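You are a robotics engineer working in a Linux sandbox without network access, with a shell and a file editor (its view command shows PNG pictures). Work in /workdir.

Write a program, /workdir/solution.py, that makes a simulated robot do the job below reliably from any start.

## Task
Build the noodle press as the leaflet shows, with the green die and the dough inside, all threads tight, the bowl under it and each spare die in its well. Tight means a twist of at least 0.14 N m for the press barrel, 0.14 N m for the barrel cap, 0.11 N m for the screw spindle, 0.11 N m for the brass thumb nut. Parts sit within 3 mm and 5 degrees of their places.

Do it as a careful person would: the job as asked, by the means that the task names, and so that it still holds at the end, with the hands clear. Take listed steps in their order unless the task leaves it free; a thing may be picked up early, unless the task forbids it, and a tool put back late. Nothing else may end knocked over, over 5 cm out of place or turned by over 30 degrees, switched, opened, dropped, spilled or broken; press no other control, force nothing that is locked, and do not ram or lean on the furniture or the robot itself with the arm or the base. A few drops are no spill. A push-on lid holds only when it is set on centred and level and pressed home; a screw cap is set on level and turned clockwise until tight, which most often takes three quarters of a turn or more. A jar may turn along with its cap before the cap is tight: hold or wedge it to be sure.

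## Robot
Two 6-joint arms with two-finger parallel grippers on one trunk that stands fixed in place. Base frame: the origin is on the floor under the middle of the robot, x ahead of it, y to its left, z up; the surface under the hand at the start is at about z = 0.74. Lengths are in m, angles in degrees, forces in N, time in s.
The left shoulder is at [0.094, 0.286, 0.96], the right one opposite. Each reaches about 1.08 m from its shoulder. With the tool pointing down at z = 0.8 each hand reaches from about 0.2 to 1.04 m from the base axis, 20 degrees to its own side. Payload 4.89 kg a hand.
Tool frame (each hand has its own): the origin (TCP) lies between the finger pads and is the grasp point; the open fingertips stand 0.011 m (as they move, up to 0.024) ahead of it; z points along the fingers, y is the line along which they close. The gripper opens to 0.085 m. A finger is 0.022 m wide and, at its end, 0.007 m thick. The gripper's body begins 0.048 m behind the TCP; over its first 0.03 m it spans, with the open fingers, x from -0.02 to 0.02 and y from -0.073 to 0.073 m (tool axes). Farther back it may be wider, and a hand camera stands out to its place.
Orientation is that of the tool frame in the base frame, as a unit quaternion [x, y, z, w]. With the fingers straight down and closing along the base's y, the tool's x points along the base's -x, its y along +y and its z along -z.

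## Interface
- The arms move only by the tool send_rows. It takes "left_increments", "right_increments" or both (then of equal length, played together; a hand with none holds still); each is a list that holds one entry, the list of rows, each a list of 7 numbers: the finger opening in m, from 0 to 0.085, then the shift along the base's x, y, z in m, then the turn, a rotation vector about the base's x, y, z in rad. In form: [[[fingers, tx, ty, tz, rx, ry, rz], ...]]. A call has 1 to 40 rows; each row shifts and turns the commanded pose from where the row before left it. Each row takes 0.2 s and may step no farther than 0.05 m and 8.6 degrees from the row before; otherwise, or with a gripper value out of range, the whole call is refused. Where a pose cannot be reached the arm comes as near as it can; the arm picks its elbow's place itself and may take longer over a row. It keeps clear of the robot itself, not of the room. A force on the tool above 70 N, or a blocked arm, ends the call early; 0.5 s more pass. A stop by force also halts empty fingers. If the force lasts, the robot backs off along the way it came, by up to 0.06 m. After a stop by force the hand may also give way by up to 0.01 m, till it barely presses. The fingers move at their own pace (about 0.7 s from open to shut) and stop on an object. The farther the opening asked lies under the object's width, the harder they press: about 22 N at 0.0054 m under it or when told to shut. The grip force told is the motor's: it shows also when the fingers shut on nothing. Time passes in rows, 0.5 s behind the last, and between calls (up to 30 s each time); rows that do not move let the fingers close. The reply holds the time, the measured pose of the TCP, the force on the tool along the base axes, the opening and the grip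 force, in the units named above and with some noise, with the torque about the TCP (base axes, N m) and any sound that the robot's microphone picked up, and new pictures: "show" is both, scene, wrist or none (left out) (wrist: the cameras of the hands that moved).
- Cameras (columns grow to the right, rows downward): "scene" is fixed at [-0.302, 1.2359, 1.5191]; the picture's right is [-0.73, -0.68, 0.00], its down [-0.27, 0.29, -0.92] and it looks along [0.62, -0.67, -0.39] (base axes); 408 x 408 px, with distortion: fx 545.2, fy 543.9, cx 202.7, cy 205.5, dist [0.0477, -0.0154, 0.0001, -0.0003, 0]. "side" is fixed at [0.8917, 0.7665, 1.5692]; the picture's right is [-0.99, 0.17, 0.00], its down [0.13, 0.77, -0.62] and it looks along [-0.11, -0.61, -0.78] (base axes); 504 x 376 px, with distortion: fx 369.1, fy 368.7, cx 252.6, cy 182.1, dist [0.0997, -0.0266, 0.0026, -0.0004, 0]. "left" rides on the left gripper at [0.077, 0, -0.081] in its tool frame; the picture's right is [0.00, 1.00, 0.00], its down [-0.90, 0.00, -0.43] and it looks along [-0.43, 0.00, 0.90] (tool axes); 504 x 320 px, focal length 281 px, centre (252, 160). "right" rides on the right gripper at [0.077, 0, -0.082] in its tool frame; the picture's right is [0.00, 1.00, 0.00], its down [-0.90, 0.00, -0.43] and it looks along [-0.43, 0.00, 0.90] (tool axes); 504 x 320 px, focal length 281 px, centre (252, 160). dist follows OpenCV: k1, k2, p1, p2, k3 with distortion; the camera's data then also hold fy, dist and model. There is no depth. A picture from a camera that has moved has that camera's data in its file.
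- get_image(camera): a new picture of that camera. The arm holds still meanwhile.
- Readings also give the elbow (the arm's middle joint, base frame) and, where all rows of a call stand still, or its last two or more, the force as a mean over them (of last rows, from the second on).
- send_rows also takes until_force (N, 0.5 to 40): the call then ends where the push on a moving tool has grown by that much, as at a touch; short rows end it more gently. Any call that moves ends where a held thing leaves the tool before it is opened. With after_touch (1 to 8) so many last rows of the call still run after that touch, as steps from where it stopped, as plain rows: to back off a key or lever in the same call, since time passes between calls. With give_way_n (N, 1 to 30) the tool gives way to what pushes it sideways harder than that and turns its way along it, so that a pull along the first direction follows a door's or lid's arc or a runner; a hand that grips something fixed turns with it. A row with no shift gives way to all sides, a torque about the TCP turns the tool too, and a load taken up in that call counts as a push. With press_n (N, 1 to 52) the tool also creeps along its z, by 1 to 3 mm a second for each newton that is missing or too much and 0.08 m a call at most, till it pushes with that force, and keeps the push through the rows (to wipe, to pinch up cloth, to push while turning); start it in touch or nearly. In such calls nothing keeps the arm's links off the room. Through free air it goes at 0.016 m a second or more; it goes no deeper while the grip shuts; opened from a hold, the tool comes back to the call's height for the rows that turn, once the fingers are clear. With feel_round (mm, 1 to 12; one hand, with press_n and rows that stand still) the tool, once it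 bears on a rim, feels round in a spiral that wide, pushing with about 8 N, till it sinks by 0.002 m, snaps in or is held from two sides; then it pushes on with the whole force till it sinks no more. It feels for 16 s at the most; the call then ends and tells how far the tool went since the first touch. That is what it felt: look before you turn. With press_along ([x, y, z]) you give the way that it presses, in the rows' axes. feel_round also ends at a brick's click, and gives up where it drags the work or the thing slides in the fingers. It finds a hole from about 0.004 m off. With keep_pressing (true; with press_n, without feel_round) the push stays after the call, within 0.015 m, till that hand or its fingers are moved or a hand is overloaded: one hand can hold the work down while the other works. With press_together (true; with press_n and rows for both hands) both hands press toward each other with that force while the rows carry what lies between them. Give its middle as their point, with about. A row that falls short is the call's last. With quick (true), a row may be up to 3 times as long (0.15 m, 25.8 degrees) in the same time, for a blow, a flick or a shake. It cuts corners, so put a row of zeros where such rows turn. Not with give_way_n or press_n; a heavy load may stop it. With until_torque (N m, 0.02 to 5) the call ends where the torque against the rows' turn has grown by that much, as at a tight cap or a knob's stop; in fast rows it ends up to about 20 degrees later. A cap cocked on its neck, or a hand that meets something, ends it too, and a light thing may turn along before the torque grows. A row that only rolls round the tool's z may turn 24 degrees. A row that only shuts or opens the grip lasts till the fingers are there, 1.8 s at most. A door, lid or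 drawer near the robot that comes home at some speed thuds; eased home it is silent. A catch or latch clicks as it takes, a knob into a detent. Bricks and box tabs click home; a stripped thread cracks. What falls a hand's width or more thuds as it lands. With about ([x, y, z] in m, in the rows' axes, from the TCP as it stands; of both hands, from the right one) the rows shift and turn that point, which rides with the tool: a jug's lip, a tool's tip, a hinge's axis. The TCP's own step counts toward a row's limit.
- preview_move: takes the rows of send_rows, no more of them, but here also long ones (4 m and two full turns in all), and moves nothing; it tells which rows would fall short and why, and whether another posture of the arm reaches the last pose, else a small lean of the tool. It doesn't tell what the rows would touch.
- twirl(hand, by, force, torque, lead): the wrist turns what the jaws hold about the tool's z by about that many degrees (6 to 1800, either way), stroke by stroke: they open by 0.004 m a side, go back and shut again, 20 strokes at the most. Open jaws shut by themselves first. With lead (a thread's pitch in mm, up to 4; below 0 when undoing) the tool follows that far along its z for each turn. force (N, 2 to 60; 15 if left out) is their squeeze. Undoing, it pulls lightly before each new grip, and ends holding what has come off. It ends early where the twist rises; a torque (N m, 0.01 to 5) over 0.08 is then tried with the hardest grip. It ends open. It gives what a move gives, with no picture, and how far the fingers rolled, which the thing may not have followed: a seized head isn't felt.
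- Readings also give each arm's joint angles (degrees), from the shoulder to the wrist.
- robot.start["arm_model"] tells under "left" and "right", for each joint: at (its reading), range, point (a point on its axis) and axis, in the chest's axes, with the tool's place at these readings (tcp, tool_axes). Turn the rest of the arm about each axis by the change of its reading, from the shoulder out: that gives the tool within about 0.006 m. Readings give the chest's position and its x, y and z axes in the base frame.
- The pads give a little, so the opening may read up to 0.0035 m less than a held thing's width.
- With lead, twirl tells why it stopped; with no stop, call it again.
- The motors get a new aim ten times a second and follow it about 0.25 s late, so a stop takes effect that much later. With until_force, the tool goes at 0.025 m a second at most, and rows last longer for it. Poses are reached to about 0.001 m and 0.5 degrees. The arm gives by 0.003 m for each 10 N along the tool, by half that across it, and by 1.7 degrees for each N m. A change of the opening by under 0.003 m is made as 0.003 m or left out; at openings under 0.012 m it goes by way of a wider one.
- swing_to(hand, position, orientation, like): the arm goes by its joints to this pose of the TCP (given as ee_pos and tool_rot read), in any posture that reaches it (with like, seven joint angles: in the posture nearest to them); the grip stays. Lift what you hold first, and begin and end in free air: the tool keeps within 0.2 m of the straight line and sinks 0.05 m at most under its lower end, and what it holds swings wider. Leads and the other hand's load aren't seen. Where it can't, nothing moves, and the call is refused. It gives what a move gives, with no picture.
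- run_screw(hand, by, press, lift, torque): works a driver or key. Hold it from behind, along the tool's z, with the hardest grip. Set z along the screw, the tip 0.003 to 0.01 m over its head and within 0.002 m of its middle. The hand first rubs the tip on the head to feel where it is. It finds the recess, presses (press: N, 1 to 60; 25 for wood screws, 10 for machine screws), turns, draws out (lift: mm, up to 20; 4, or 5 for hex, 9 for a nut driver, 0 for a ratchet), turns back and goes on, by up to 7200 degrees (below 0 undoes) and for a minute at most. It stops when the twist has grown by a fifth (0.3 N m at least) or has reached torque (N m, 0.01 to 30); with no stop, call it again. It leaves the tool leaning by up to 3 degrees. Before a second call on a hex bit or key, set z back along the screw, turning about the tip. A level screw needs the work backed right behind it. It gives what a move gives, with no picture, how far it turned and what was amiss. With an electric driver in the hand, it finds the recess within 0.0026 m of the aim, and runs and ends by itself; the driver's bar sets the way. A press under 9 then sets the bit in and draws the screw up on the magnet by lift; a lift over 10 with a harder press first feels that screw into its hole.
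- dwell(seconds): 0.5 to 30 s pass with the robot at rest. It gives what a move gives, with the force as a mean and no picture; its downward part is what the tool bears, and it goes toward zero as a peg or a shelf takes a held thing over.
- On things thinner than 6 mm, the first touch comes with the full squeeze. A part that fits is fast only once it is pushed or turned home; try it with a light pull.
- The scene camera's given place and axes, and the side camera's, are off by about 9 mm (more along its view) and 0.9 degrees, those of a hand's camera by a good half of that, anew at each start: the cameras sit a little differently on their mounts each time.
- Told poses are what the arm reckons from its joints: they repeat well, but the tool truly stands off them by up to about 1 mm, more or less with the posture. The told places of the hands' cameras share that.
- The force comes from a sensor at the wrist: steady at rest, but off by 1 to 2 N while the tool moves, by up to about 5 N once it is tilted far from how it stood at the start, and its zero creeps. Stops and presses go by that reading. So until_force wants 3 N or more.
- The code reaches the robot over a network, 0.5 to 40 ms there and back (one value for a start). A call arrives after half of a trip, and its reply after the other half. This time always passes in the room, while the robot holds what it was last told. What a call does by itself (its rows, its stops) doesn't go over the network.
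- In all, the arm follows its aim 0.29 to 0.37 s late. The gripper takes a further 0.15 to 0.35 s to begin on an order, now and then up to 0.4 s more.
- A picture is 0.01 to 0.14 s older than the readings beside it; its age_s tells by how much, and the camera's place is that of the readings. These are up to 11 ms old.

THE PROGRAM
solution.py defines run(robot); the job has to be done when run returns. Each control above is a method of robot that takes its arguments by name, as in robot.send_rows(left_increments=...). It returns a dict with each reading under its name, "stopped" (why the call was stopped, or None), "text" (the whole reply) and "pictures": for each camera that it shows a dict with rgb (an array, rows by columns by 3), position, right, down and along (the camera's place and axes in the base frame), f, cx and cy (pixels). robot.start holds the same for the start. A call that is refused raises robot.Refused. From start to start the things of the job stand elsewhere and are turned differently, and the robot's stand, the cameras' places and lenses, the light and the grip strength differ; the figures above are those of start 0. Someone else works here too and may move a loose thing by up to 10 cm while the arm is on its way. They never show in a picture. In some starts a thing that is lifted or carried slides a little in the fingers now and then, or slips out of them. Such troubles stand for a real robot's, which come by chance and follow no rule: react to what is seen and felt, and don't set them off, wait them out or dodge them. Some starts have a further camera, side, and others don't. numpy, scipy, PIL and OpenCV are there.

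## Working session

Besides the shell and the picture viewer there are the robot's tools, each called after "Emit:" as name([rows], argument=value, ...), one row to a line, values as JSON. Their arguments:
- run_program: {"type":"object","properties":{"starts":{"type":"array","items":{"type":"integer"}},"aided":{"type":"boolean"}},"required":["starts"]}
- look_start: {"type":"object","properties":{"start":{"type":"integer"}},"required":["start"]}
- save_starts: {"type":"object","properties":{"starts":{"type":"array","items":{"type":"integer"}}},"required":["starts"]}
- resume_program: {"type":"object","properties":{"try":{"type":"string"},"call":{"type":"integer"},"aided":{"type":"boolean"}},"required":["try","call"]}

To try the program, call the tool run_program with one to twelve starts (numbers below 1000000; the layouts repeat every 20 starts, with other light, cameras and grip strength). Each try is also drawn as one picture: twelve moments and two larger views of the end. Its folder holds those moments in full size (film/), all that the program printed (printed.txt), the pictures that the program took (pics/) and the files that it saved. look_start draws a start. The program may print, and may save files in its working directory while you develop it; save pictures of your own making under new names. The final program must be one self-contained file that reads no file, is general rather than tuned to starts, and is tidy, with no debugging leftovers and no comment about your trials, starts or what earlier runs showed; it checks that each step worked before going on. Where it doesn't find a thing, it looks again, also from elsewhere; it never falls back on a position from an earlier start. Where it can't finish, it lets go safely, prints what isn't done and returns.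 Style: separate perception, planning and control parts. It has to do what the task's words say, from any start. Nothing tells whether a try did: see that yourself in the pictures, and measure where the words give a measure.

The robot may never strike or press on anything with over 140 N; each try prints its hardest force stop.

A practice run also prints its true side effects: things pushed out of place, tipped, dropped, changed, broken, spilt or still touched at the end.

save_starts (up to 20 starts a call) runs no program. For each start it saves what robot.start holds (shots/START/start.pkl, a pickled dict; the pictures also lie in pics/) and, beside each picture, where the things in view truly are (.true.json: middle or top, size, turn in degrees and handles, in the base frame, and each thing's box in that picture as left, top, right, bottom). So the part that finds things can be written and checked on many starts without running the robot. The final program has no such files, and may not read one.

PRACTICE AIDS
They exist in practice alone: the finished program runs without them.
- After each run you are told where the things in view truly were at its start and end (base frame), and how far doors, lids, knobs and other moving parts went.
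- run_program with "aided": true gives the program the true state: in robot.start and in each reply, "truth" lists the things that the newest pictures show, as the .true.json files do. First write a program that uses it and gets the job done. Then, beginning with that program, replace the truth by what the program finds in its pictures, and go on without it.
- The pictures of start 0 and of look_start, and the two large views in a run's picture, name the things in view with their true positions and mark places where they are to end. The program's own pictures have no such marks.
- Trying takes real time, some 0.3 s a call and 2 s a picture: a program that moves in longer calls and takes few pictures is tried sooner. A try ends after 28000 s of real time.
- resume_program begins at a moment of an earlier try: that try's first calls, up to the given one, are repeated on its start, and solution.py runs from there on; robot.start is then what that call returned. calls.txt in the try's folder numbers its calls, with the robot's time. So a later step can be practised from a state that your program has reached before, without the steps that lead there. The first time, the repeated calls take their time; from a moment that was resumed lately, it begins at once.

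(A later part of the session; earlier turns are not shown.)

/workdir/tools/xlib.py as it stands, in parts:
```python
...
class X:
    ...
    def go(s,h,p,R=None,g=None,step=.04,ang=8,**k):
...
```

```bash
cd /workdir; python3 - <<'E'
import pickle,numpy as np
np.set_printoptions(precision=1,suppress=True,linewidth=200)
L=pickle.load(open('runs/006_start10/log.pkl','rb'))
for tag in ['x','rx','x_small']:
    print(tag)
    for t,c,p,r,j in L:
        if t==tag: print(' ',c[:3]*1e3,c[3]*1e3,'->',(p-[.6,.4,.9])*1e3,r*1e3, j if tag=='x' else '')
E
```

```text
x
  [0. 0. 0.] 0.0 -> [ 0.   0.1 -0.2] [0. 0. 0.] [-12.3, 14.4, 0.0, 111.4, 125.8, 90.0, -12.2]
  [0.2 0.  0. ] 0.0 -> [0.1 0.1 0.1] [0. 0. 0.] [-12.3, 14.4, 0.0, 111.4, 125.8, 90.0, -12.2]
  [0.4 0.  0. ] 0.0 -> [0.2 0.2 0.4] [0. 0. 0.] [-12.3, 14.4, 0.0, 111.4, 125.8, 90.0, -12.2]
  [0.6 0.  0. ] 0.0 -> [0.3 0.2 0.7] [0. 0. 0.] [-12.3, 14.4, 0.0, 111.3, 125.7, 90.0, -12.2]
  [0.8 0.  0. ] 0.0 -> [0.4 0.2 0.5] [0. 0. 0.] [-12.2, 14.4, 0.0, 111.3, 125.7, 90.0, -12.2]
  [1. 0. 0.] 0.0 -> [ 1.4 -0.3  0.1] [0. 0. 0.] [-12.2, 14.6, 0.0, 111.2, 125.8, 90.0, -12.2]
  [1.2 0.  0. ] 0.0 -> [ 1.5 -0.3 -0.1] [0. 0. 0.] [-12.2, 14.6, 0.0, 111.2, 125.8, 90.0, -12.1]
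  [1.4 0.  0. ] 0.0 -> [ 1.6 -0.3 -0.1] [0. 0. 0.] [-12.2, 14.6, 0.0, 111.2, 125.8, 90.0, -12.1]
  [1.6 0.  0. ] 0.0 -> [ 1.9 -0.2 -0.1] [0. 0. 0.] [-12.2, 14.6, 0.0, 111.2, 125.8, 90.0, -12.1]
  [1.8 0.  0. ] 0.0 -> [ 1.7 -0.2  0.1] [0. 0. 0.] [-12.2, 14.6, 0.0, 111.1, 125.7, 90.0, -12.1]
  [2. 0. 0.] 0.0 -> [ 1.8 -0.2  0.1] [0. 0. 0.] [-12.2, 14.6, 0.0, 111.1, 125.7, 90.0, -12.1]
  [2.2 0.  0. ] 0.0 -> [2.  0.  0.2] [0. 0. 0.] [-12.2, 14.7, 0.0, 111.1, 125.7, 90.0, -12.2]
  [2.4 0.  0. ] 0.0 -> [2.2 0.1 0.3] [0. 0. 0.] [-12.2, 14.7, 0.0, 111.0, 125.7, 90.0, -12.2]
  [2.6 0.  0. ] 0.0 -> [2.5 0.  0.2] [0. 0. 0.] [-12.2, 14.7, 0.0, 111.0, 125.7, 90.0, -12.2]
  [2.8 0.  0. ] 0.0 -> [ 2.7  0.  -0.1] [0. 0. 0.] [-12.2, 14.7, 0.0, 111.0, 125.7, 90.0, -12.2]
  [3. 0. 0.] 0.0 -> [ 2.8  0.  -0.1] [0. 0. 0.] [-12.2, 14.8, 0.0, 111.0, 125.7, 90.0, -12.2]
  [3.2 0.  0. ] 0.0 -> [3. 0. 0.] [0. 0. 0.] [-12.2, 14.8, 0.0, 111.0, 125.7, 90.0, -12.1]
  [3.4 0.  0. ] 0.0 -> [3.3 0.  0.3] [0. 0. 0.] [-12.2, 14.8, 0.0, 110.9, 125.7, 90.0, -12.1]
  [3.6 0.  0. ] 0.0 -> [3.4 0.  0.8] [0. 0. 0.] [-12.2, 14.8, 0.0, 110.9, 125.6, 90.0, -12.1]
  [3.8 0.  0. ] 0.0 -> [3.7 0.1 0.8] [0. 0. 0.] [-12.2, 14.8, 0.0, 110.8, 125.6, 90.0, -12.1]
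  [4. 0. 0.] 0.0 -> [3.8 0.  0.5] [0. 0. 0.] [-12.2, 14.8, 0.0, 110.8, 125.6, 90.0, -12.1]
  [4.2 0.  0. ] 0.0 -> [ 3.7 -0.1 -0.1] [0. 0. 0.] [-12.2, 14.9, 0.0, 110.8, 125.7, 90.0, -12.1]
  [4.4 0.  0. ] 0.0 -> [ 4.2  0.  -0.3] [0. 0. 0.] [-12.2, 15.0, 0.0, 110.7, 125.7, 90.0, -12.1]
  [4.6 0.  0. ] 0.0 -> [4.3 0.1 0. ] [0. 0. 0.] [-12.1, 15.0, 0.0, 110.7, 125.7, 90.0, -12.1]
  [4.8 0.  0. ] 0.0 -> [4.3 0.  0.1] [0. 0. 0.] [-12.1, 15.0, 0.0, 110.7, 125.6, 90.0, -12.1]
rx
  [0. 0. 0.] 0.0 -> [0.4 0.2 0.4] [0. 0. 0.] 
  [0. 0. 0.] 1.5 -> [0.5 0.3 0.6] [0. 0. 0.] 
  [0. 0. 0.] 3.0 -> [0.5 0.2 0.4] [0. 0. 0.] 
  [0. 0. 0.] 4.500000000000001 -> [0.6 0.2 0.7] [0. 0. 0.] 
  [0. 0. 0.] 6.0 -> [ 0.4  0.1 -0.5] [0. 0. 0.] 
  [0. 0. 0.] 7.5 -> [ 0.4  0.1 -0.3] [12.  2.  0.] 
  [0. 0. 0.] 9.000000000000002 -> [ 0.5  0.1 -0.2] [12.  2.  0.] 
  [0. 0. 0.] 10.5 -> [0.3 0.1 0.5] [12.  2.  0.] 
  [0. 0. 0.] 12.0 -> [0.4 0.  0.6] [12.  0.  0.] 
  [0. 0. 0.] 13.5 -> [0.4 0.  0.3] [12.  2.  0.] 
  [0. 0. 0.] 15.0 -> [0.5 0.1 0.6] [12.  0.  0.] 
  [0. 0. 0.] 16.5 -> [0.6 0.1 0.4] [12.  2.  0.] 
  [0. 0. 0.] 18.000000000000004 -> [0.7 0.1 0.1] [18. -4.  0.] 
  [0. 0. 0.] 19.5 -> [0.7 0.1 0. ] [18. -4.  0.] 
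  [0. 0. 0.] 21.0 -> [0.6 0.1 0. ] [24.  4.  0.] 
  [0. 0. 0.] 22.5 -> [0.8 0.2 0.2] [24.  4.  0.] 
  [0. 0. 0.] 24.0 -> [0.6 0.  0.6] [24.  4.  0.] 
  [0. 0. 0.] 25.500000000000004 -> [0.5 0.  0.1] [24.  4.  0.] 
  [0. 0. 0.] 27.0 -> [ 0.1  0.8 -0.2] [24.  4.  0.] 
  [0. 0. 0.] 28.5 -> [ 0.2  0.5 -0.1] [30. -4.  0.] 
x_small
  [0. 0. 0.] 0.0 -> [ 0.1  0.3 -0.1] [2. 2. 2.] 
  [0.3 0.  0. ] 0.0 -> [ 0.2  0.3 -0.1] [2. 2. 2.] 
  [0.6 0.  0. ] 0.0 -> [ 0.2  0.3 -0.1] [2. 2. 2.] 
  [0.9 0.  0. ] 0.0 -> [ 1.5  0.3 -0.3] [2. 2. 2.] 
  [1.2 0.  0. ] 0.0 -> [ 1.5  0.4 -0.2] [2. 2. 2.] 
  [1.5 0.  0. ] 0.0 -> [ 1.5  0.4 -0.2] [2. 2. 2.] 
  [1.8 0.  0. ] 0.0 -> [ 1.5  0.4 -0.2] [2. 2. 2.] 
  [2.1 0.  0. ] 0.0 -> [ 2.3 -0.4 -0.1] [2. 2. 2.] 
  [2.4 0.  0. ] 0.0 -> [ 3.1  0.5 -0.3] [2. 2. 2.] 
  [2.7 0.  0. ] 0.0 -> [ 3.1  0.5 -0.3] [2. 2. 2.] 
  [3. 0. 0.] 0.0 -> [ 3.1  0.5 -0.3] [2. 2. 2.] 
  [3.3 0.  0. ] 0.0 -> [ 3.1  0.5 -0.3] [2. 2. 2.] 
  [3.6 0.  0. ] 0.0 -> [ 4.3  0.4 -0.1] [2. 2. 2.] 
  [3.9 0.  0. ] 0.0 -> [ 4.3  0.4 -0.2] [2. 2. 2.] 
  [4.2 0.  0. ] 0.0 -> [ 4.3  0.4 -0.2] [2. 2. 2.] 
  [4.5 0.  0. ] 0.0 -> [ 4.3  0.4 -0.2] [2. 2. 2.] 
  [4.8 0.  0. ] 0.0 -> [ 4.3  0.4 -0.2] [2. 2. 2.] 
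  [5.1 0.  0. ] 0.0 -> [ 5.1 -0.3 -0.2] [2. 2. 2.] 
  [5.4 0.  0. ] 0.0 -> [ 6.   0.3 -0.2] [2. 2. 2.] 
  [5.7 0.  0. ] 0.0 -> [ 5.9  0.3 -0.2] [2. 2. 2.] 
```

View /workdir/view/a.png

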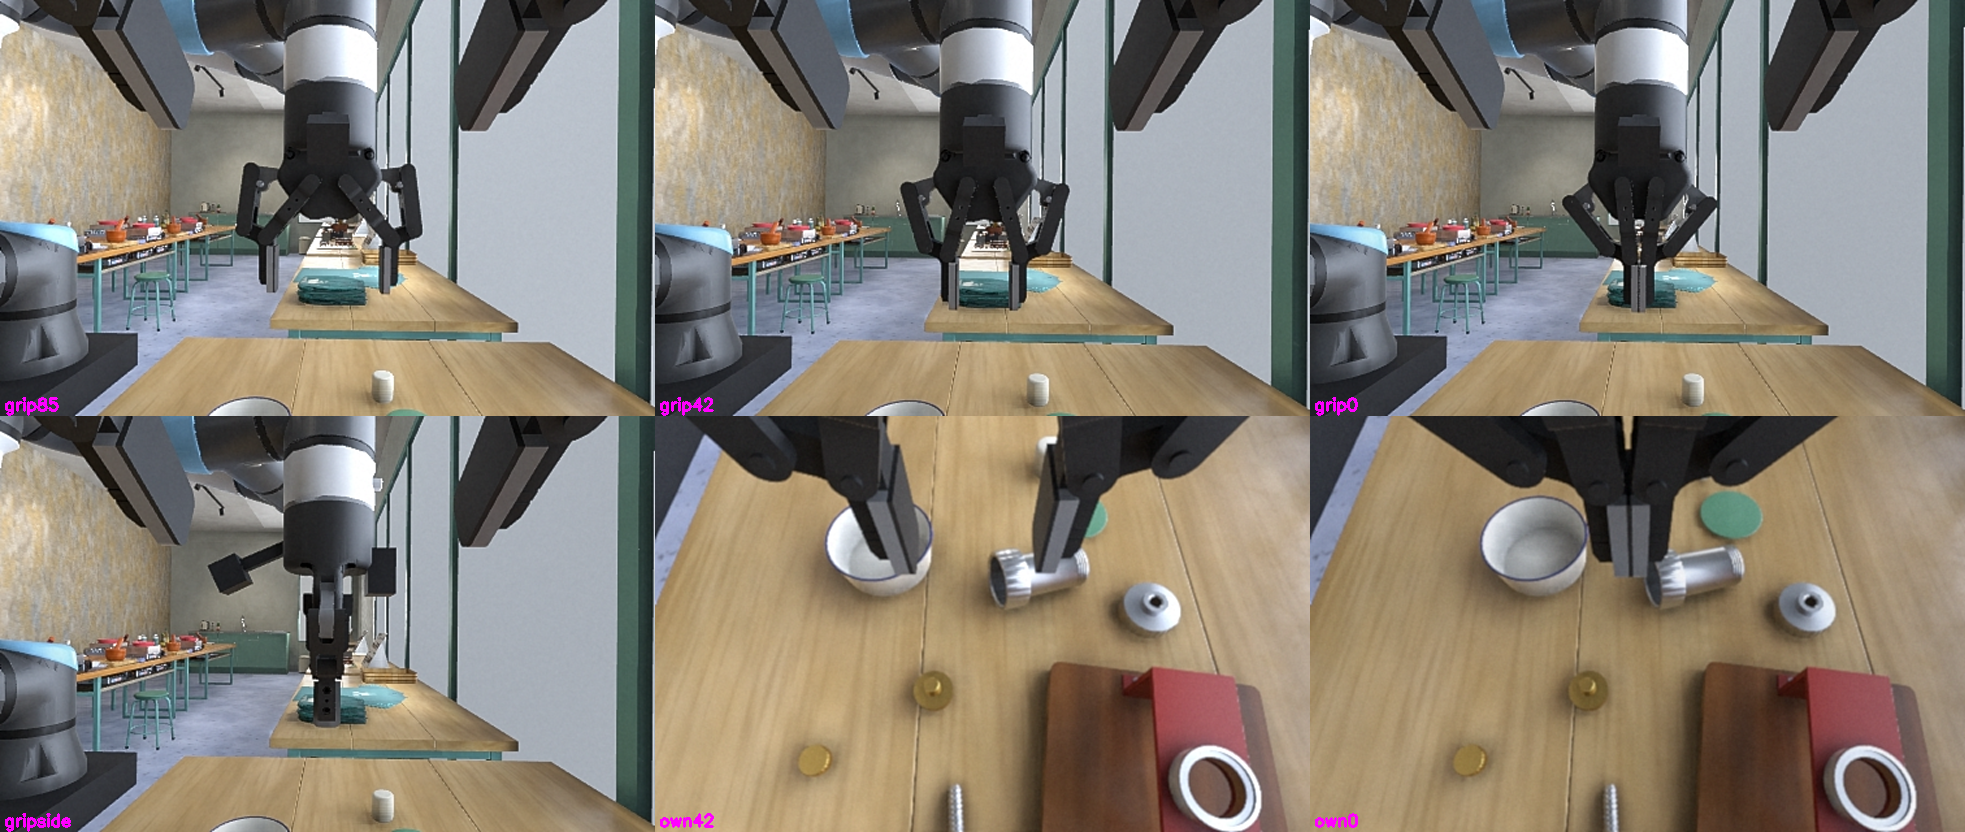

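```bash
cd /workdir; python3 - <<'E'
import pickle,numpy as np,cv2
np.set_printoptions(precision=2,suppress=True,linewidth=200)
L=pickle.load(open('runs/006_start10/log.pkl','rb'))
C=np.array([c[:3] for t,c,p,r,j in L if t=='rand'])*1e3;P=(np.array([p for t,c,p,r,j in L if t=='rand'])-[.6,.4,.9])*1e3
E=P-C; print(E.mean(0),E.std(0),np.abs(E).max(0))
print(np.array([r for t,c,p,r,j in L if t=='rand']).std(0))
im=np.full((600,600,3),255,np.uint8)
f=lambda q:(int(300+q[0]*110),int(300-q[1]*110))
for c,p in zip(C,P): cv2.line(im,f(c),f(p),(200,200,200)); cv2.circle(im,f(p),4,(0,0,255),-1)
cv2.imwrite('view/a.png',im)
D=np.diff(C,axis=0); print(np.corrcoef(np.c_[D,E[1:]].T)[:3,3:])
E
```

```text
[0.08 0.2  0.24] [0.28 0.3  0.28] [0.66 0.97 0.8 ]
[0. 0. 0.]
[[ 0.02 -0.16  0.03]
 [-0.03  0.14 -0.01]
 [ 0.12  0.12  0.05]]
```

View /workdir/view/a.png

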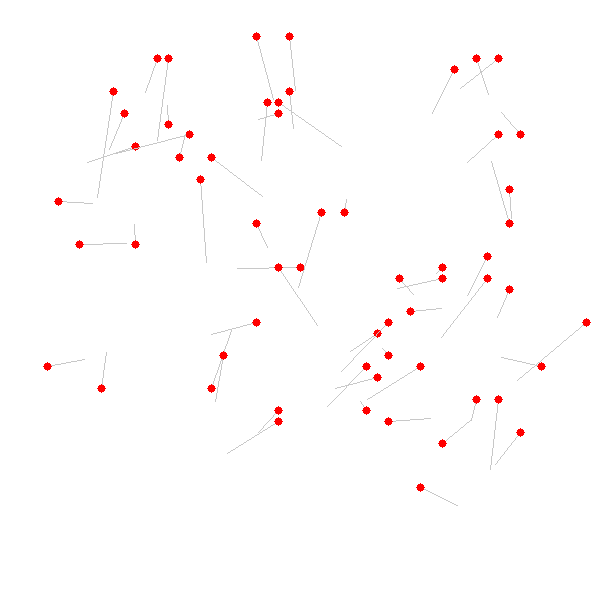

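```bash
mkdir -p /workdir/src; cd /workdir; cat > src/10_geometry.py <<'E'
# ----------------------------------------------------------------------------
# Geometry: poses are 4 x 4 matrices, lengths are metres
# ----------------------------------------------------------------------------
MM = 0.001
UP = np.array([0.0, 0.0, 1.0])
TOOL_DOWN = np.diag([-1.0, 1.0, -1.0])


def unit(v):
    v = np.asarray(v, float)
    return v / np.maximum(np.linalg.norm(v, axis=-1, keepdims=True), 1e-12)


def turn(axis, degrees):
    """The rotation about an axis, given as 'x', 'y', 'z' or as a vector."""
    if isinstance(axis, str):
        axis = np.eye(3)['xyz'.index(axis)]
    return Rotation.from_rotvec(unit(axis) * np.radians(degrees)).as_matrix()


def pose(position=(0, 0, 0), rotation=None):
    result = np.eye(4)
    result[:3, 3] = position
    if rotation is not None:
        result[:3, :3] = rotation
    return result


def twist(step):
    """The pose for a shift and a rotation vector."""
    return pose(step[:3], Rotation.from_rotvec(step[3:]).as_matrix())


def inverse(a):
    return pose(-a[:3, :3].T @ a[:3, 3], a[:3, :3].T)


def apply(a, points):
    return np.asarray(points) @ a[:3, :3].T + a[:3, 3]


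def shifted(a, shift):
    return pose(a[:3, 3] + shift, a[:3, :3])


def raised(a, height):
    return shifted(a, height * UP)


def rotation_between(a, b):
    """The rotation vector, in base axes, that turns pose a into pose b."""
    return Rotation.from_matrix(b[:3, :3] @ a[:3, :3].T).as_rotvec()


def angle_between(u, v):
    return np.degrees(np.arccos(np.clip(unit(u) @ unit(v), -1, 1)))


def bearing(v):
    return np.degrees(np.arctan2(v[1], v[0]))


def heading(degrees):
    return turn('z', degrees)[:, 0]


def wrap(degrees, period=360.0):
    return (degrees + period / 2) % period - period / 2


def level_distance(a, b):
    return float(np.linalg.norm(a[:2, 3] - b[:2, 3]))


def tool_axes(yaw, lean=0.0):
    """Fingers down, the camera looking toward the bearing yaw, the fingertips leaning that way by lean."""
    return turn('z', yaw) @ turn('y', -lean) @ TOOL_DOWN


E
cat > tools/bundle0.py <<'E'
import sys,pickle,numpy as np,cv2
from scipy.spatial.transform import Rotation
exec(open('src/10_geometry.py').read())
S=pickle.load(open('runs/004_start10/shots.pkl','rb'))
LEFT='barrel_top barrel_side barrel_end barrel_end2 cap_top cap_side dough_side bowl_side bowl_top piston_side nut_side stand_left'.split()
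def cam(n,m): 
    p=S[n]; return pose(p['position'],np.c_[p['right'],p['down'],p['along']])@twist(m['L' if n in LEFT else 'R'])
def proj(C,X): 
    q=apply(inverse(C),X); return q[:,:2]/q[:,2:]*280.9+[251.5,159.5]
def circ(r,z,cx=0,cy=0,a0=0,a1=360,n=60):
    a=np.radians(np.linspace(a0,a1,n,endpoint=False)); return np.c_[cx+r*np.cos(a),cy+r*np.sin(a),0*a+z]*MM
def line(p,q,n=30): return (np.array(p)+np.linspace(.05,.95,n)[:,None]*(np.array(q)-np.array(p)))*MM
def draw(n,m,items,scale=4,crop=(122,50,382,270)):
    im=cv2.resize(S[n]['rgb'][:,:,::-1],None,fx=scale,fy=scale,interpolation=cv2.INTER_CUBIC)
    for X in items:
        for u in proj(cam(n,m),X): cv2.circle(im,tuple(np.round(((u+.5)*scale-.5)*16).astype(int)),14,(255,0,255),-1,cv2.LINE_AA,4)
    return im[crop[1]*scale:crop[3]*scale,crop[0]*scale:crop[2]*scale][::-1,::-1]
E
python3 - <<'E'
import cv2,numpy as np,pickle
S=pickle.load(open('runs/004_start10/shots.pkl','rb'))
def z(n,c,s): return cv2.resize(S[n]['rgb'][c[1]:c[3],c[0]:c[2],::-1],None,fx=s,fy=s,interpolation=cv2.INTER_CUBIC)[::-1,::-1]
cv2.imwrite('view/a.png',np.hstack([z('collar_top',(192,100,312,220),5),z('collar_side',(192,95,312,215),5),z('stand_front',(210,190,290,270)[:0] or (210,185,290,265),7.5)]))
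E
```

```text
(no output)
```

View /workdir/view/a.png

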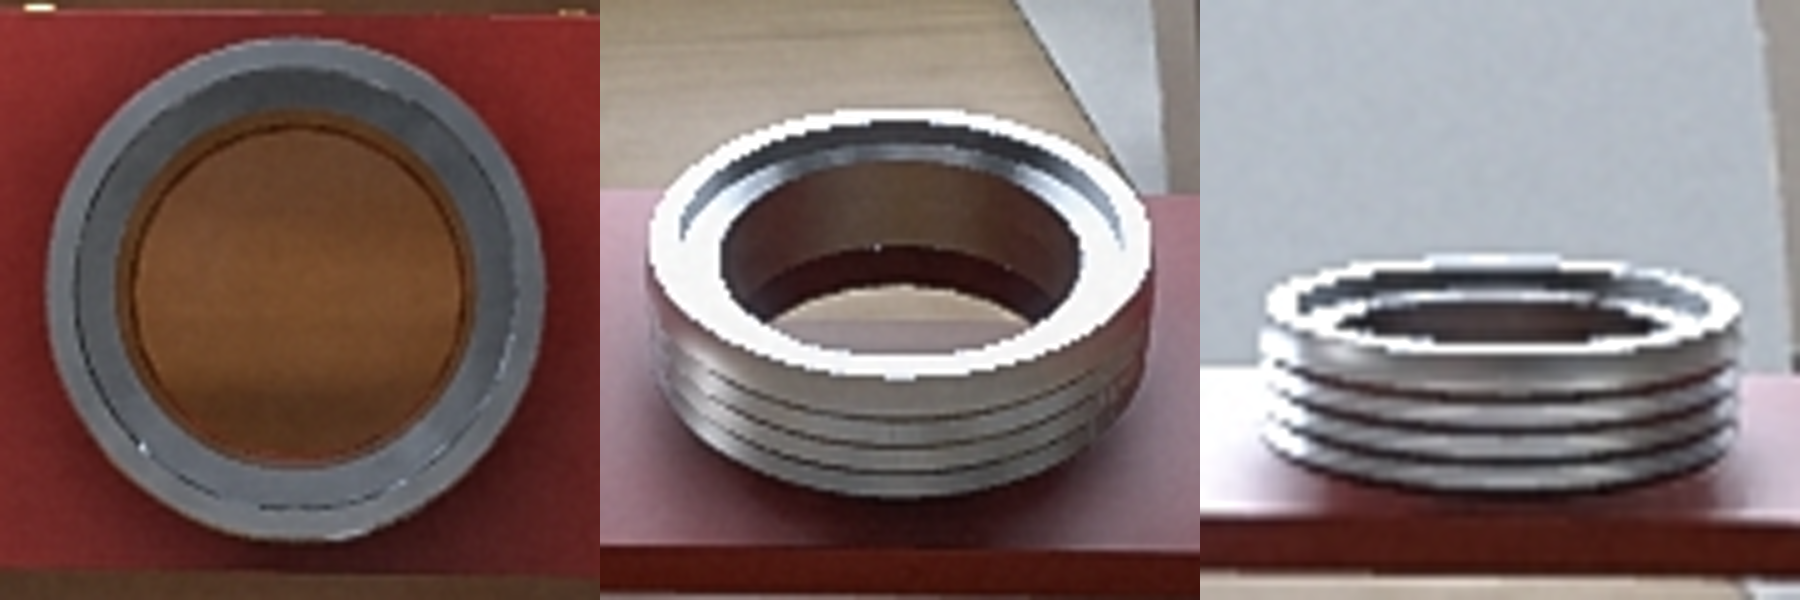

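```bash
cd /workdir; cat > src/20_shapes.py <<'E'
# ----------------------------------------------------------------------------
# Shapes: solids and their visible edges, given in millimetres
# ----------------------------------------------------------------------------
class Turned:
    """A solid of revolution about an upright axis; its profile is a polygon of (radius, height)."""
    CELL = 0.25 * MM

    def __init__(self, profile, at=(0, 0)):
        self.profile = np.array(profile, float) * MM
        self.at = np.array([*at, 0.0]) * MM
        cells = np.round(self.profile / self.CELL).astype(np.int32) + [0, 1]
        self.section = np.zeros(cells.max(0)[::-1] + 2, np.uint8)
        cv2.fillPoly(self.section, [cells], 1)

    def contains(self, points):
        points = points - self.at
        radius = np.hypot(points[..., 0], points[..., 1])
        column = np.minimum(np.round(radius / self.CELL), self.section.shape[1] - 1).astype(int)
        row = np.clip(np.round(points[..., 2] / self.CELL) + 1, 0, self.section.shape[0] - 1).astype(int)
        return self.section[row, column] > 0

    def hulls(self):
        """Point sets whose convex hulls together cover the solid's outline."""
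        circle = np.array([heading(a) for a in range(0, 360, 15)])
        rings = [self.at + radius * circle + height * UP for radius, height in self.profile]
        pairs = zip(rings, rings[1:], self.profile[:, 1], self.profile[1:, 1])
        return [np.vstack([lower, upper]) for lower, upper, z0, z1 in pairs if z1 > z0]


class Block:
    """A box between two corners."""

    def __init__(self, low, high):
        self.low, self.high = np.array(low, float) * MM, np.array(high, float) * MM

    def contains(self, points):
        return np.all((points > self.low) & (points < self.high), axis=-1)

    def hulls(self):
        return [np.array(list(itertools.product(*zip(self.low, self.high))))]


class Circle:
    """A level circular edge."""

    def __init__(self, radius, height, weight=1.0, at=(0, 0)):
        self.weight = weight
        angles = np.linspace(0, 2 * np.pi, int(np.clip(radius * 3.5, 28, 110)), endpoint=False)
        outward = np.c_[np.cos(angles), np.sin(angles), np.zeros_like(angles)]
        self.points = (outward * radius + [*at, height]) * MM
        self.tangents = np.cross(UP, outward)

    def sample(self, eye):
        return self.points, self.tangents


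class Line:
    """A straight edge."""

    def __init__(self, start, end, weight=1.0):
        self.weight = weight
        start, end = np.array(start, float), np.array(end, float)
        count = int(np.clip(np.linalg.norm(end - start) / 1.8, 5, 36))
        self.points = (start + np.outer((np.arange(count) + 0.7) / (count + 0.4), end - start)) * MM
        self.tangents = np.tile(unit(end - start), (count, 1))

    def sample(self, eye):
        return self.points, self.tangents


class Flank:
    """The two outlines of a cylinder or cone about z, between two (radius, height) pairs."""

    def __init__(self, lower, upper, weight=1.0):
        self.weight = weight
        self.lower, self.upper = np.array(lower, float) * MM, np.array(upper, float) * MM
        count = int(np.clip((upper[1] - lower[1]) / 1.6, 4, 30))
        self.stations = self.lower + np.outer((np.arange(count) + 0.5) / count, self.upper - self.lower)

    def sample(self, eye):
        slope = (self.upper[0] - self.lower[0]) / (self.upper[1] - self.lower[1])
        cosine = (self.lower[0] + slope * (eye[2] - self.lower[1])) / max(np.hypot(eye[0], eye[1]), 1e-6)
        if abs(cosine) > 0.9:
            return np.zeros((0, 3)), np.zeros((0, 3))
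        points, tangents = [], []
        for side in (-1, 1):
            outward = heading(bearing(eye) + side * np.degrees(np.arccos(cosine)))
            points.append(np.outer(self.stations[:, 0], outward) + np.outer(self.stations[:, 1], UP))
            tangents.append(np.tile(unit(slope * outward + UP), (len(self.stations), 1)))
        return np.vstack(points), np.vstack(tangents)


def rectangle(low, high, height, weight=1.0, corner=0.0):
    """The four edges of a level rectangle, without its rounded corners."""
    (x0, y0), (x1, y1) = low, high
    return ([Line((x0 + corner, y, height), (x1 - corner, y, height), weight) for y in (y0, y1)]
            + [Line((x, y0 + corner, height), (x, y1 - corner, height), weight) for x in (x0, x1)])


class Shape:
    """Solids, which hide what lies behind them, and the edges that show in a picture."""
    RAY_STEPS = np.concatenate([np.arange(2.0, 40.0, 1.5), np.arange(40.0, 130.0, 3.0)]) * MM

    def __init__(self, solids, edges):
        self.solids, self.edges = solids, edges

    def hides(self, points, eye):
        rays = points[:, None] + unit(eye - points)[:, None] * self.RAY_STEPS[:, None]
        hidden = np.zeros(len(points), bool)
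        for solid in self.solids:
            hidden |= solid.contains(rays).any(axis=1)
        return hidden

    def visible_edges(self, eye):
        """Points, tangents and weights of the edges as seen from eye, all in the shape's frame."""
        samples = [edge.sample(eye) for edge in self.edges]
        points, tangents = (np.vstack(column) for column in zip(*samples))
        weights = np.concatenate([np.full(len(s[0]), edge.weight) for s, edge in zip(samples, self.edges)])
        lifted = points + 0.6 * MM * unit(points * [1, 1, 0])
        seen = ~(self.hides(points + 0.4 * MM * UP, eye) & self.hides(lifted, eye))
        return points[seen], tangents[seen], weights[seen]


E
cat > tools/bundle.py <<'E'
import sys,pickle,itertools,numpy as np,cv2
from scipy.spatial.transform import Rotation
exec(open('src/10_geometry.py').read()); exec(open('src/20_shapes.py').read())
np.set_printoptions(precision=2,suppress=True,linewidth=200)
S=pickle.load(open('runs/004_start10/shots.pkl','rb'))
LEFT='barrel_top barrel_side barrel_end barrel_end2 cap_top cap_side dough_side bowl_side bowl_top piston_side nut_side stand_left'.split()
Z=.74
def lying(c,yaw,tilt,h): R=turn('z',yaw)@turn('y',tilt); return pose(np.array(c)-R[:,2]*h/2,R)
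exec(open('tools/guess.py').read())
M={'L':np.eye(4),'R':np.eye(4)}
def cam(n): 
    p=S[n]; return pose(p['position'],Rotation.from_matrix(np.c_[p['right'],p['down'],p['along']]).as_matrix())@M['L' if n in LEFT else 'R']
def proj(q): return q[:,:2]/q[:,2:]*280.9+[251.5,159.5]
IM={n:cv2.GaussianBlur(S[n]['rgb'].astype(np.float32),(0,0),.6) for n in S}
fm=np.zeros((320,504),np.uint8); cv2.fillPoly(fm,[np.array([[0,320],[20,260],[120,210],[155,210],[155,260],[130,320]]),np.array([[504,320],[484,260],[384,210],[349,210],[349,260],[374,320]])],1)
idx={}; 
def slot(k,n,s):
    if k not in idx: idx[k]=(len(sig),n); sig.extend(s if hasattr(s,'__len__') else [s]*n)
    return slice(idx[k][0],idx[k][0]+n)
sig=[]; off={}
for h in 'LR': slot(h,6,[.006]*3+[.012]*3)
for o,(sh,T,views,s6) in OBJ.items():
    slot(o,6,s6)
    for i,e in enumerate(sh.edges): slot((o,i),3,getattr(e,'sig',[.001]*3)); off[o,i]=np.zeros(3)
sig=np.array(sig); N=len(sig); tot=np.zeros(N)
def samples(o,n):
    sh,T,_,_=OBJ[o]; C=cam(n); eye=apply(inverse(T),C[:3,3])
    for i,e in enumerate(sh.edges):
        P,t=e.sample(eye)
        if not len(P): continue
        v=~(sh.hides(P+.4*MM*UP,eye)&sh.hides(P+.6*MM*unit(P*[1,1,0]),eye))
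        if isinstance(e,Line): B=np.tile(np.eye(3),(len(P),1,1))
        else:
            c=e.points.mean(0) if isinstance(e,Circle) else np.zeros(3)
            B=np.stack([unit((P-c)*[1,1,0]),0*P,0*P+UP],1)
        P=P+np.einsum('k,nkj->nj',off[o,i],B)
        A=inverse(C)@T; q=apply(A,P); uv=proj(q); d=unit(proj(apply(A,P+1e-4*t))-uv); nn=np.c_[-d[:,1],d[:,0]]
        v&=(uv[:,0]>4)&(uv[:,0]<499)&(uv[:,1]>4)&(uv[:,1]<315)&(q[:,2]>.03)
        v[v]&=fm[uv[v,1].astype(int),uv[v,0].astype(int)]==0
        if v.any(): yield i,e,P[v],B[v],q[v],uv[v],nn[v],A
def step(reach,dims):
    H=np.zeros((N,N));b=np.zeros(N);res=[]
    for o,(sh,T,views,_) in OBJ.items():
        for n in views:
            for i,e,P,B,q,uv,nn,A in samples(o,n):
                s=np.arange(-reach-.5,reach+.51,.25); xy=(uv[:,None]+s[:,None]*nn[:,None]).astype(np.float32)
                pr=cv2.remap(IM[n],xy[...,0],xy[...,1],cv2.INTER_CUBIC,borderMode=cv2.BORDER_REPLICATE)
                g=np.linalg.norm(pr[:,4:]-pr[:,:-4],axis=2); s=s[2:-2]; k=(g*np.exp(-.5*(s/reach)**2)).argmax(1); r=s[k]; st=g[np.arange(len(k)),k]
                w=e.weight*(st/(st+12))**2*(k>0)*(k<len(s)-1)/(1+(r/(reach*.3))**2)
                gc=np.c_[nn*280.9/q[:,2:],-(nn*q[:,:2]).sum(1)*280.9/q[:,2]**2]; go=gc@A[:3,:3]; gw=go@T[:3,:3].T
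                J=np.zeros((len(P),N)); J[:,slot('L' if n in LEFT else 'R',6,0)]=-np.c_[gc,np.cross(q,gc)]
                J[:,slot(o,6,0)]=np.c_[gw,np.cross(P@T[:3,:3].T,gw)]
                if dims: J[:,slot((o,i),3,0)]=np.einsum('nkj,nj->nk',B,go)
                H+=J.T@(J*w[:,None]);b+=J.T@(w*r);res+=list(r)
    d=np.linalg.solve(H+np.diag(1/sig**2),b-tot/sig**2); tot[:]+=d
    for h in 'LR': M[h]=M[h]@twist(d[slot(h,6,0)])
    for o in OBJ:
        sh,T,v,s6=OBJ[o]; x=d[slot(o,6,0)]; OBJ[o]=(sh,pose(T[:3,3]+x[:3],Rotation.from_rotvec(x[3:]).as_matrix()@T[:3,:3]),v,s6)
        for i in range(len(sh.edges)): off[o,i]+=d[slot((o,i),3,0)]
    return np.median(np.abs(res))
for reach,dims in [(14,0)]*6+[(8,0)]*6+[(4,1)]*6+[(2.5,1)]*6+[(1.5,1)]*6: m=step(reach,dims)
print('res',m,'L',tot[:6]*1e3,'R',tot[6:12]*1e3)
for o,(sh,T,v,_) in OBJ.items():
    print(o,T[:3,3]*1e3,'yaw',round(bearing(T[:3,0]),1),'tilt',round(angle_between(T[:3,2],UP),1)); out=[]
    for i,e in enumerate(sh.edges):
        f=off[o,i]*1e3
        if isinstance(e,Circle): c=e.points.mean(0); out.append(f'C({np.linalg.norm(e.points[0]-c)*1e3+f[0]:.1f},{c[2]*1e3+f[2]:.1f})')
        elif isinstance(e,Flank): out.append(f'F({e.lower[0]*1e3+f[0]:.1f}@{e.lower[1]*1e3:.0f})')
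        else: out.append('L(%.1f,%.1f,%.1f)'%tuple(e.points.mean(0)*1e3+f))
    print('   ',' '.join(out))
def draw(n,scale,crop):
    im=cv2.resize(S[n]['rgb'][:,:,::-1],None,fx=scale,fy=scale,interpolation=cv2.INTER_CUBIC)
    for o in OBJ:
        if n in OBJ[o][2]:
            for i,e,P,B,q,uv,nn,A in samples(o,n):
                for u in uv: cv2.circle(im,tuple(np.round(((u+.5)*scale-.5)*16).astype(int)),14,(0,255,0),-1,cv2.LINE_AA,4)
    return im[int(crop[1]*scale):int(crop[3]*scale),int(crop[0]*scale):int(crop[2]*scale)][::-1,::-1]
def sheet(names,cols,scale,crop,out):
    ims=[draw(n,scale,crop) for n in names.split()]; cv2.imwrite(out,np.vstack([np.hstack(ims[i:i+cols]) for i in range(0,len(ims),cols)]))
sheet('barrel_top barrel_side barrel_end barrel_end2 cap_side bowl_side piston_side nut_side spindle_top spindle_side wheel_side die_side',4,2.2,(142,65,362,255),'view/a.png')
sheet('stand_left stand_top collar_side stand_front',2,1.8,(0,0,504,320),'view/b.png')
E
cat > tools/guess.py <<'E'
def fx(e,*s): e.sig=np.array(s)*MM; return e
def cyl(r,z0,z1): return [(r,z0),(r,z1)]
FLAT=[.002,.002,.0006,1e-5,1e-5,1e-5]; YAW=[.002,.002,.0006,1e-5,1e-5,.02]; LY=[.002,.002,.002,.02,.02,.02]
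K=(.1,.1,.05)
OBJ={}
up=lambda x,y,yaw=0:pose((x,y,Z),turn('z',yaw))
OBJ['cap']=(Shape([Turned([(0,0),(29,0),(29,18),(12,18),(12,28),(7.5,28),(6,26),(6,10),(0,10)])],[Circle(28.6,18),Circle(12,28),Circle(7.8,28),Circle(12,18,.3),Flank((28.7,1),(28.7,17)),Flank((12,19),(12,27))]),up(.728,.215),['cap_top','cap_side','stand_top','collar_top','stand_front','barrel_end'],FLAT)
OBJ['bowl']=(Shape([Turned([(0,0),(44,0),(55.5,43),(53,44),(42,3),(0,3)])],[Circle(55.5,43),Circle(53,43),fx(Circle(44,0.5),2,1,.3),Flank((45,3),(54.5,40))]),up(.448,.287),['bowl_top','bowl_side','barrel_end2'],FLAT)
OBJ['piston']=(Shape([Turned([(0,0),(18.5,0),(18.5,12),(7,12),(7,28),(0,28)])],[Circle(18.5,12),Circle(7,27.5),Circle(7,12,.3),fx(Circle(18.5,.5,.3),.5,1,.5),Flank((18.5,1),(18.5,11)),Flank((7,13),(7,27))]),up(.508,.132),['piston_side','barrel_end2'],FLAT)
OBJ['nut']=(Shape([Turned([(0,0),(8,0),(8,6),(13,6),(13,18),(0,18)])],[Circle(12.7,18),Circle(12.7,6),fx(Circle(8,0,.3),1,1,.2),Flank((13,7),(13,17))]),up(.409,.071),['nut_side','bowl_side'],FLAT)
die=lambda:Shape([Turned([(0,0),(21,0),(21,11),(20,12),(0,12)])],[fx(Circle(20.5,11.5),.7,1,.3),Flank((21,1),(21,11))])
OBJ['orange']=(die(),up(.678,-.322),['die_side','stand_left','wheel_side'],FLAT)
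OBJ['white']=(die(),up(.538,-.059),['spindle_top','spindle_side','stand_top','stand_left'],FLAT)
OBJ['blue']=(die(),up(.405,-.068),['nut_side','stand_left'],FLAT)
OBJ['holder']=(Shape([Block((-35,-35,0),(35,35,30))],[fx(l,.1,.1,.1) for l in rectangle((-35,-35),(35,35),30,1,6)]+[fx(Circle(6.7,30),1,1,.1)]),up(.535,-.19),['holder_top','holder_side','stand_top'],YAW)
OBJ['wheel']=(Shape([Turned([(36,0),(45,0),(45,10),(43,12),(38,12),(36,10)]),Turned([(0,0),(13,0),(13,12),(0,12)])],[Circle(45,9),Circle(36,9),Circle(13,12)]+rectangle((-6.2,-6.2),(6.2,6.2),12)+[Line(turn('z',a)@[15,s*3.5,9.5],turn('z',a)@[34,s*3.5,9.5]) for a in (0,90,180,270) for s in(-1,1)]),up(.531,-.412,104),['wheel_top','wheel_side'],YAW)
OBJ['barrel']=(Shape([Turned([(25,0),(30,0),(30,24),(22.5,24),(22.5,92),(19,92),(19,20),(25,20)])],[Circle(29.6,0),Circle(29.6,24),Circle(25.5,0),Circle(19,92),Circle(22.3,92),Circle(19,18),Flank((29.7,1),(29.7,23)),Flank((22.5,26),(22.5,78)),Flank((22.8,81),(22.8,91))]),lying((.613,.25,.767),17,97,.092),['barrel_top','barrel_side','barrel_end','barrel_end2','stand_top'],LY)
sp=Shape([Turned([(0,0),(6,0),(6,52),(14,52),(14,64),(7,64),(7,76),(4,76),(4,92),(0,92)])],[Circle(13.8,52),Circle(13.8,64),Circle(5,0),Circle(3,92),Flank((5.7,3),(5.7,50)),Flank((13.8,53),(13.8,63)),Flank((3.8,78),(3.8,89))])
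OBJ['spindle']=(sp,lying((.532,.004,.752),-93,82,.092),['spindle_top','spindle_side','stand_top','stand_left'],[.002,.002,.002,.02,.02,.1])
CX=-36;BZ=16;TZ=88
OBJ['stand']=(Shape([Block((-135,-95,0),(135,95,BZ)),Block((CX-76,-29,TZ-4),(CX+76,29,TZ)),Block((CX-76,-29,0),(CX-72,29,TZ)),Block((CX+72,-29,0),(CX+76,29,TZ)),Turned([(18,TZ),(24.5,TZ),(24.5,100),(21.7,100),(21.7,96),(18,96)],(CX,0))],
  [fx(l,.1,.1,2) for l in rectangle((-135,-95),(135,95),BZ,1,12)]+[fx(l,2,2,2) for l in rectangle((CX-76,-29),(CX+76,29),TZ)]+[fx(Line((CX-70,-29,TZ-4),(CX+70,-29,TZ-4)),1,.3,2),fx(Circle(24.5,100,1,(CX,0)),1,1,.2),Circle(21.7,100,1,(CX,0)),Circle(18,96,1,(CX,0))]+[Circle(22,BZ,1,(98,y)) for y in(-60,0,60)]),up(.694,.009,-98),['stand_left','stand_top','collar_top','collar_side','stand_front','wells_top','wells_side'],YAW)
E
python3 -c "
import json;print([t for t in __import__('pickle').load(open('runs/004_start10/shots.pkl','rb'))['spindle_top']['truth']][:2])"; time python3 tools/bundle.py
```

```text
[{'name': 'noodle press stand', 'centre': [0.694, 0.009, 0.79], 'size': [0.27, 0.19, 0.1], 'yaw': -98.0, 'tilt': 0, 'foot_top_z': [0.74, 0.84]}, {'name': 'enamel bowl', 'centre': [0.448, 0.287, 0.762], 'size': [0.111, 0.111, 0.044], 'yaw': 17.0, 'tilt': 0, 'foot_top_z': [0.74, 0.784]}]
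res 0.25 L [-1.77 -2.36 -5.25 -7.6  -5.65  8.95] R [-2.3  -2.78 -0.62 -5.63 10.44 -7.62]
cap [727.39 215.36 739.43] yaw -0.0 tilt 0.0
    C(28.2,17.6) C(12.1,27.6) C(5.9,26.7) C(12.9,18.5) F(28.6@1) F(12.1@19)
bowl [447.26 287.85 739.97] yaw -0.0 tilt 0.0
    C(52.8,42.7) C(52.8,42.8) C(47.7,0.6) F(47.0@3)
piston [507.5  132.97 739.92] yaw 0.0 tilt 0.0
    C(18.3,11.5) C(6.4,27.5) C(6.9,12.4) C(18.4,0.5) F(18.2@1) F(6.9@13)
nut [408.6   72.01 739.72] yaw -0.0 tilt 0.0
    C(11.8,17.6) C(12.6,6.0) C(8.2,-0.0) F(12.7@7)
orange [ 677.09 -321.08  739.56] yaw -0.0 tilt 0.0
    C(19.9,11.4) F(20.8@1)
white [537.37 -58.53 739.26] yaw 0.0 tilt 0.0
    C(20.5,11.3) F(21.3@1)
blue [404.98 -67.89 739.24] yaw 0.0 tilt 0.0
    C(20.8,11.3) F(20.7@1)
holder [ 534.66 -189.03  739.28] yaw 0.0 tilt 0.0
    L(0.0,-35.0,30.0) L(-0.0,35.0,30.0) L(-35.1,-0.0,29.9) L(35.0,0.0,30.0) C(6.8,30.0)
wheel [ 530.7  -411.28  739.74] yaw 104.1 tilt 0.0
    C(46.0,9.1) C(37.1,12.3) C(13.2,11.4) L(-0.0,-5.5,11.4) L(-0.0,5.9,11.5) L(-5.7,0.0,11.5) L(6.0,-0.0,11.7) L(24.5,-3.4,9.0) L(24.5,3.3,9.8) L(4.0,24.5,9.6) L(-3.5,24.5,9.0) L(-24.5,3.4,9.7) L(-24.5,-3.6,8.9) L(-3.7,-24.5,9.0) L(4.0,-24.5,9.5)
barrel [568.9  237.94 772.04] yaw -163.0 tilt 96.9
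    C(28.8,0.2) C(29.2,24.5) C(26.2,-0.2) C(18.4,91.4) C(20.5,90.2) C(18.6,20.0) F(29.8@1) F(21.7@26) F(22.0@81)
spindle [528.3   47.47 746.39] yaw -85.3 tilt 83.1
    C(13.0,52.2) C(13.1,64.2) C(4.7,0.7) C(2.1,91.3) F(4.6@3) F(12.6@53) F(3.9@78)
stand [693.14   9.21 739.49] yaw -98.4 tilt 0.0
    L(-0.0,-95.1,19.4) L(-0.0,95.0,19.3) L(-135.1,0.0,19.9) L(134.9,0.0,19.5) L(-36.0,-29.0,89.7) L(-36.0,30.2,85.3) L(-115.3,0.0,85.5) L(44.1,0.0,85.6) L(-36.0,-29.5,85.0) C(24.3,99.5) C(21.4,99.4) C(17.9,96.3) C(21.9,19.3) C(22.0,19.0) C(22.0,19.1)
real	0m20.384s
user	0m37.503s
sys	0m0.271s
```

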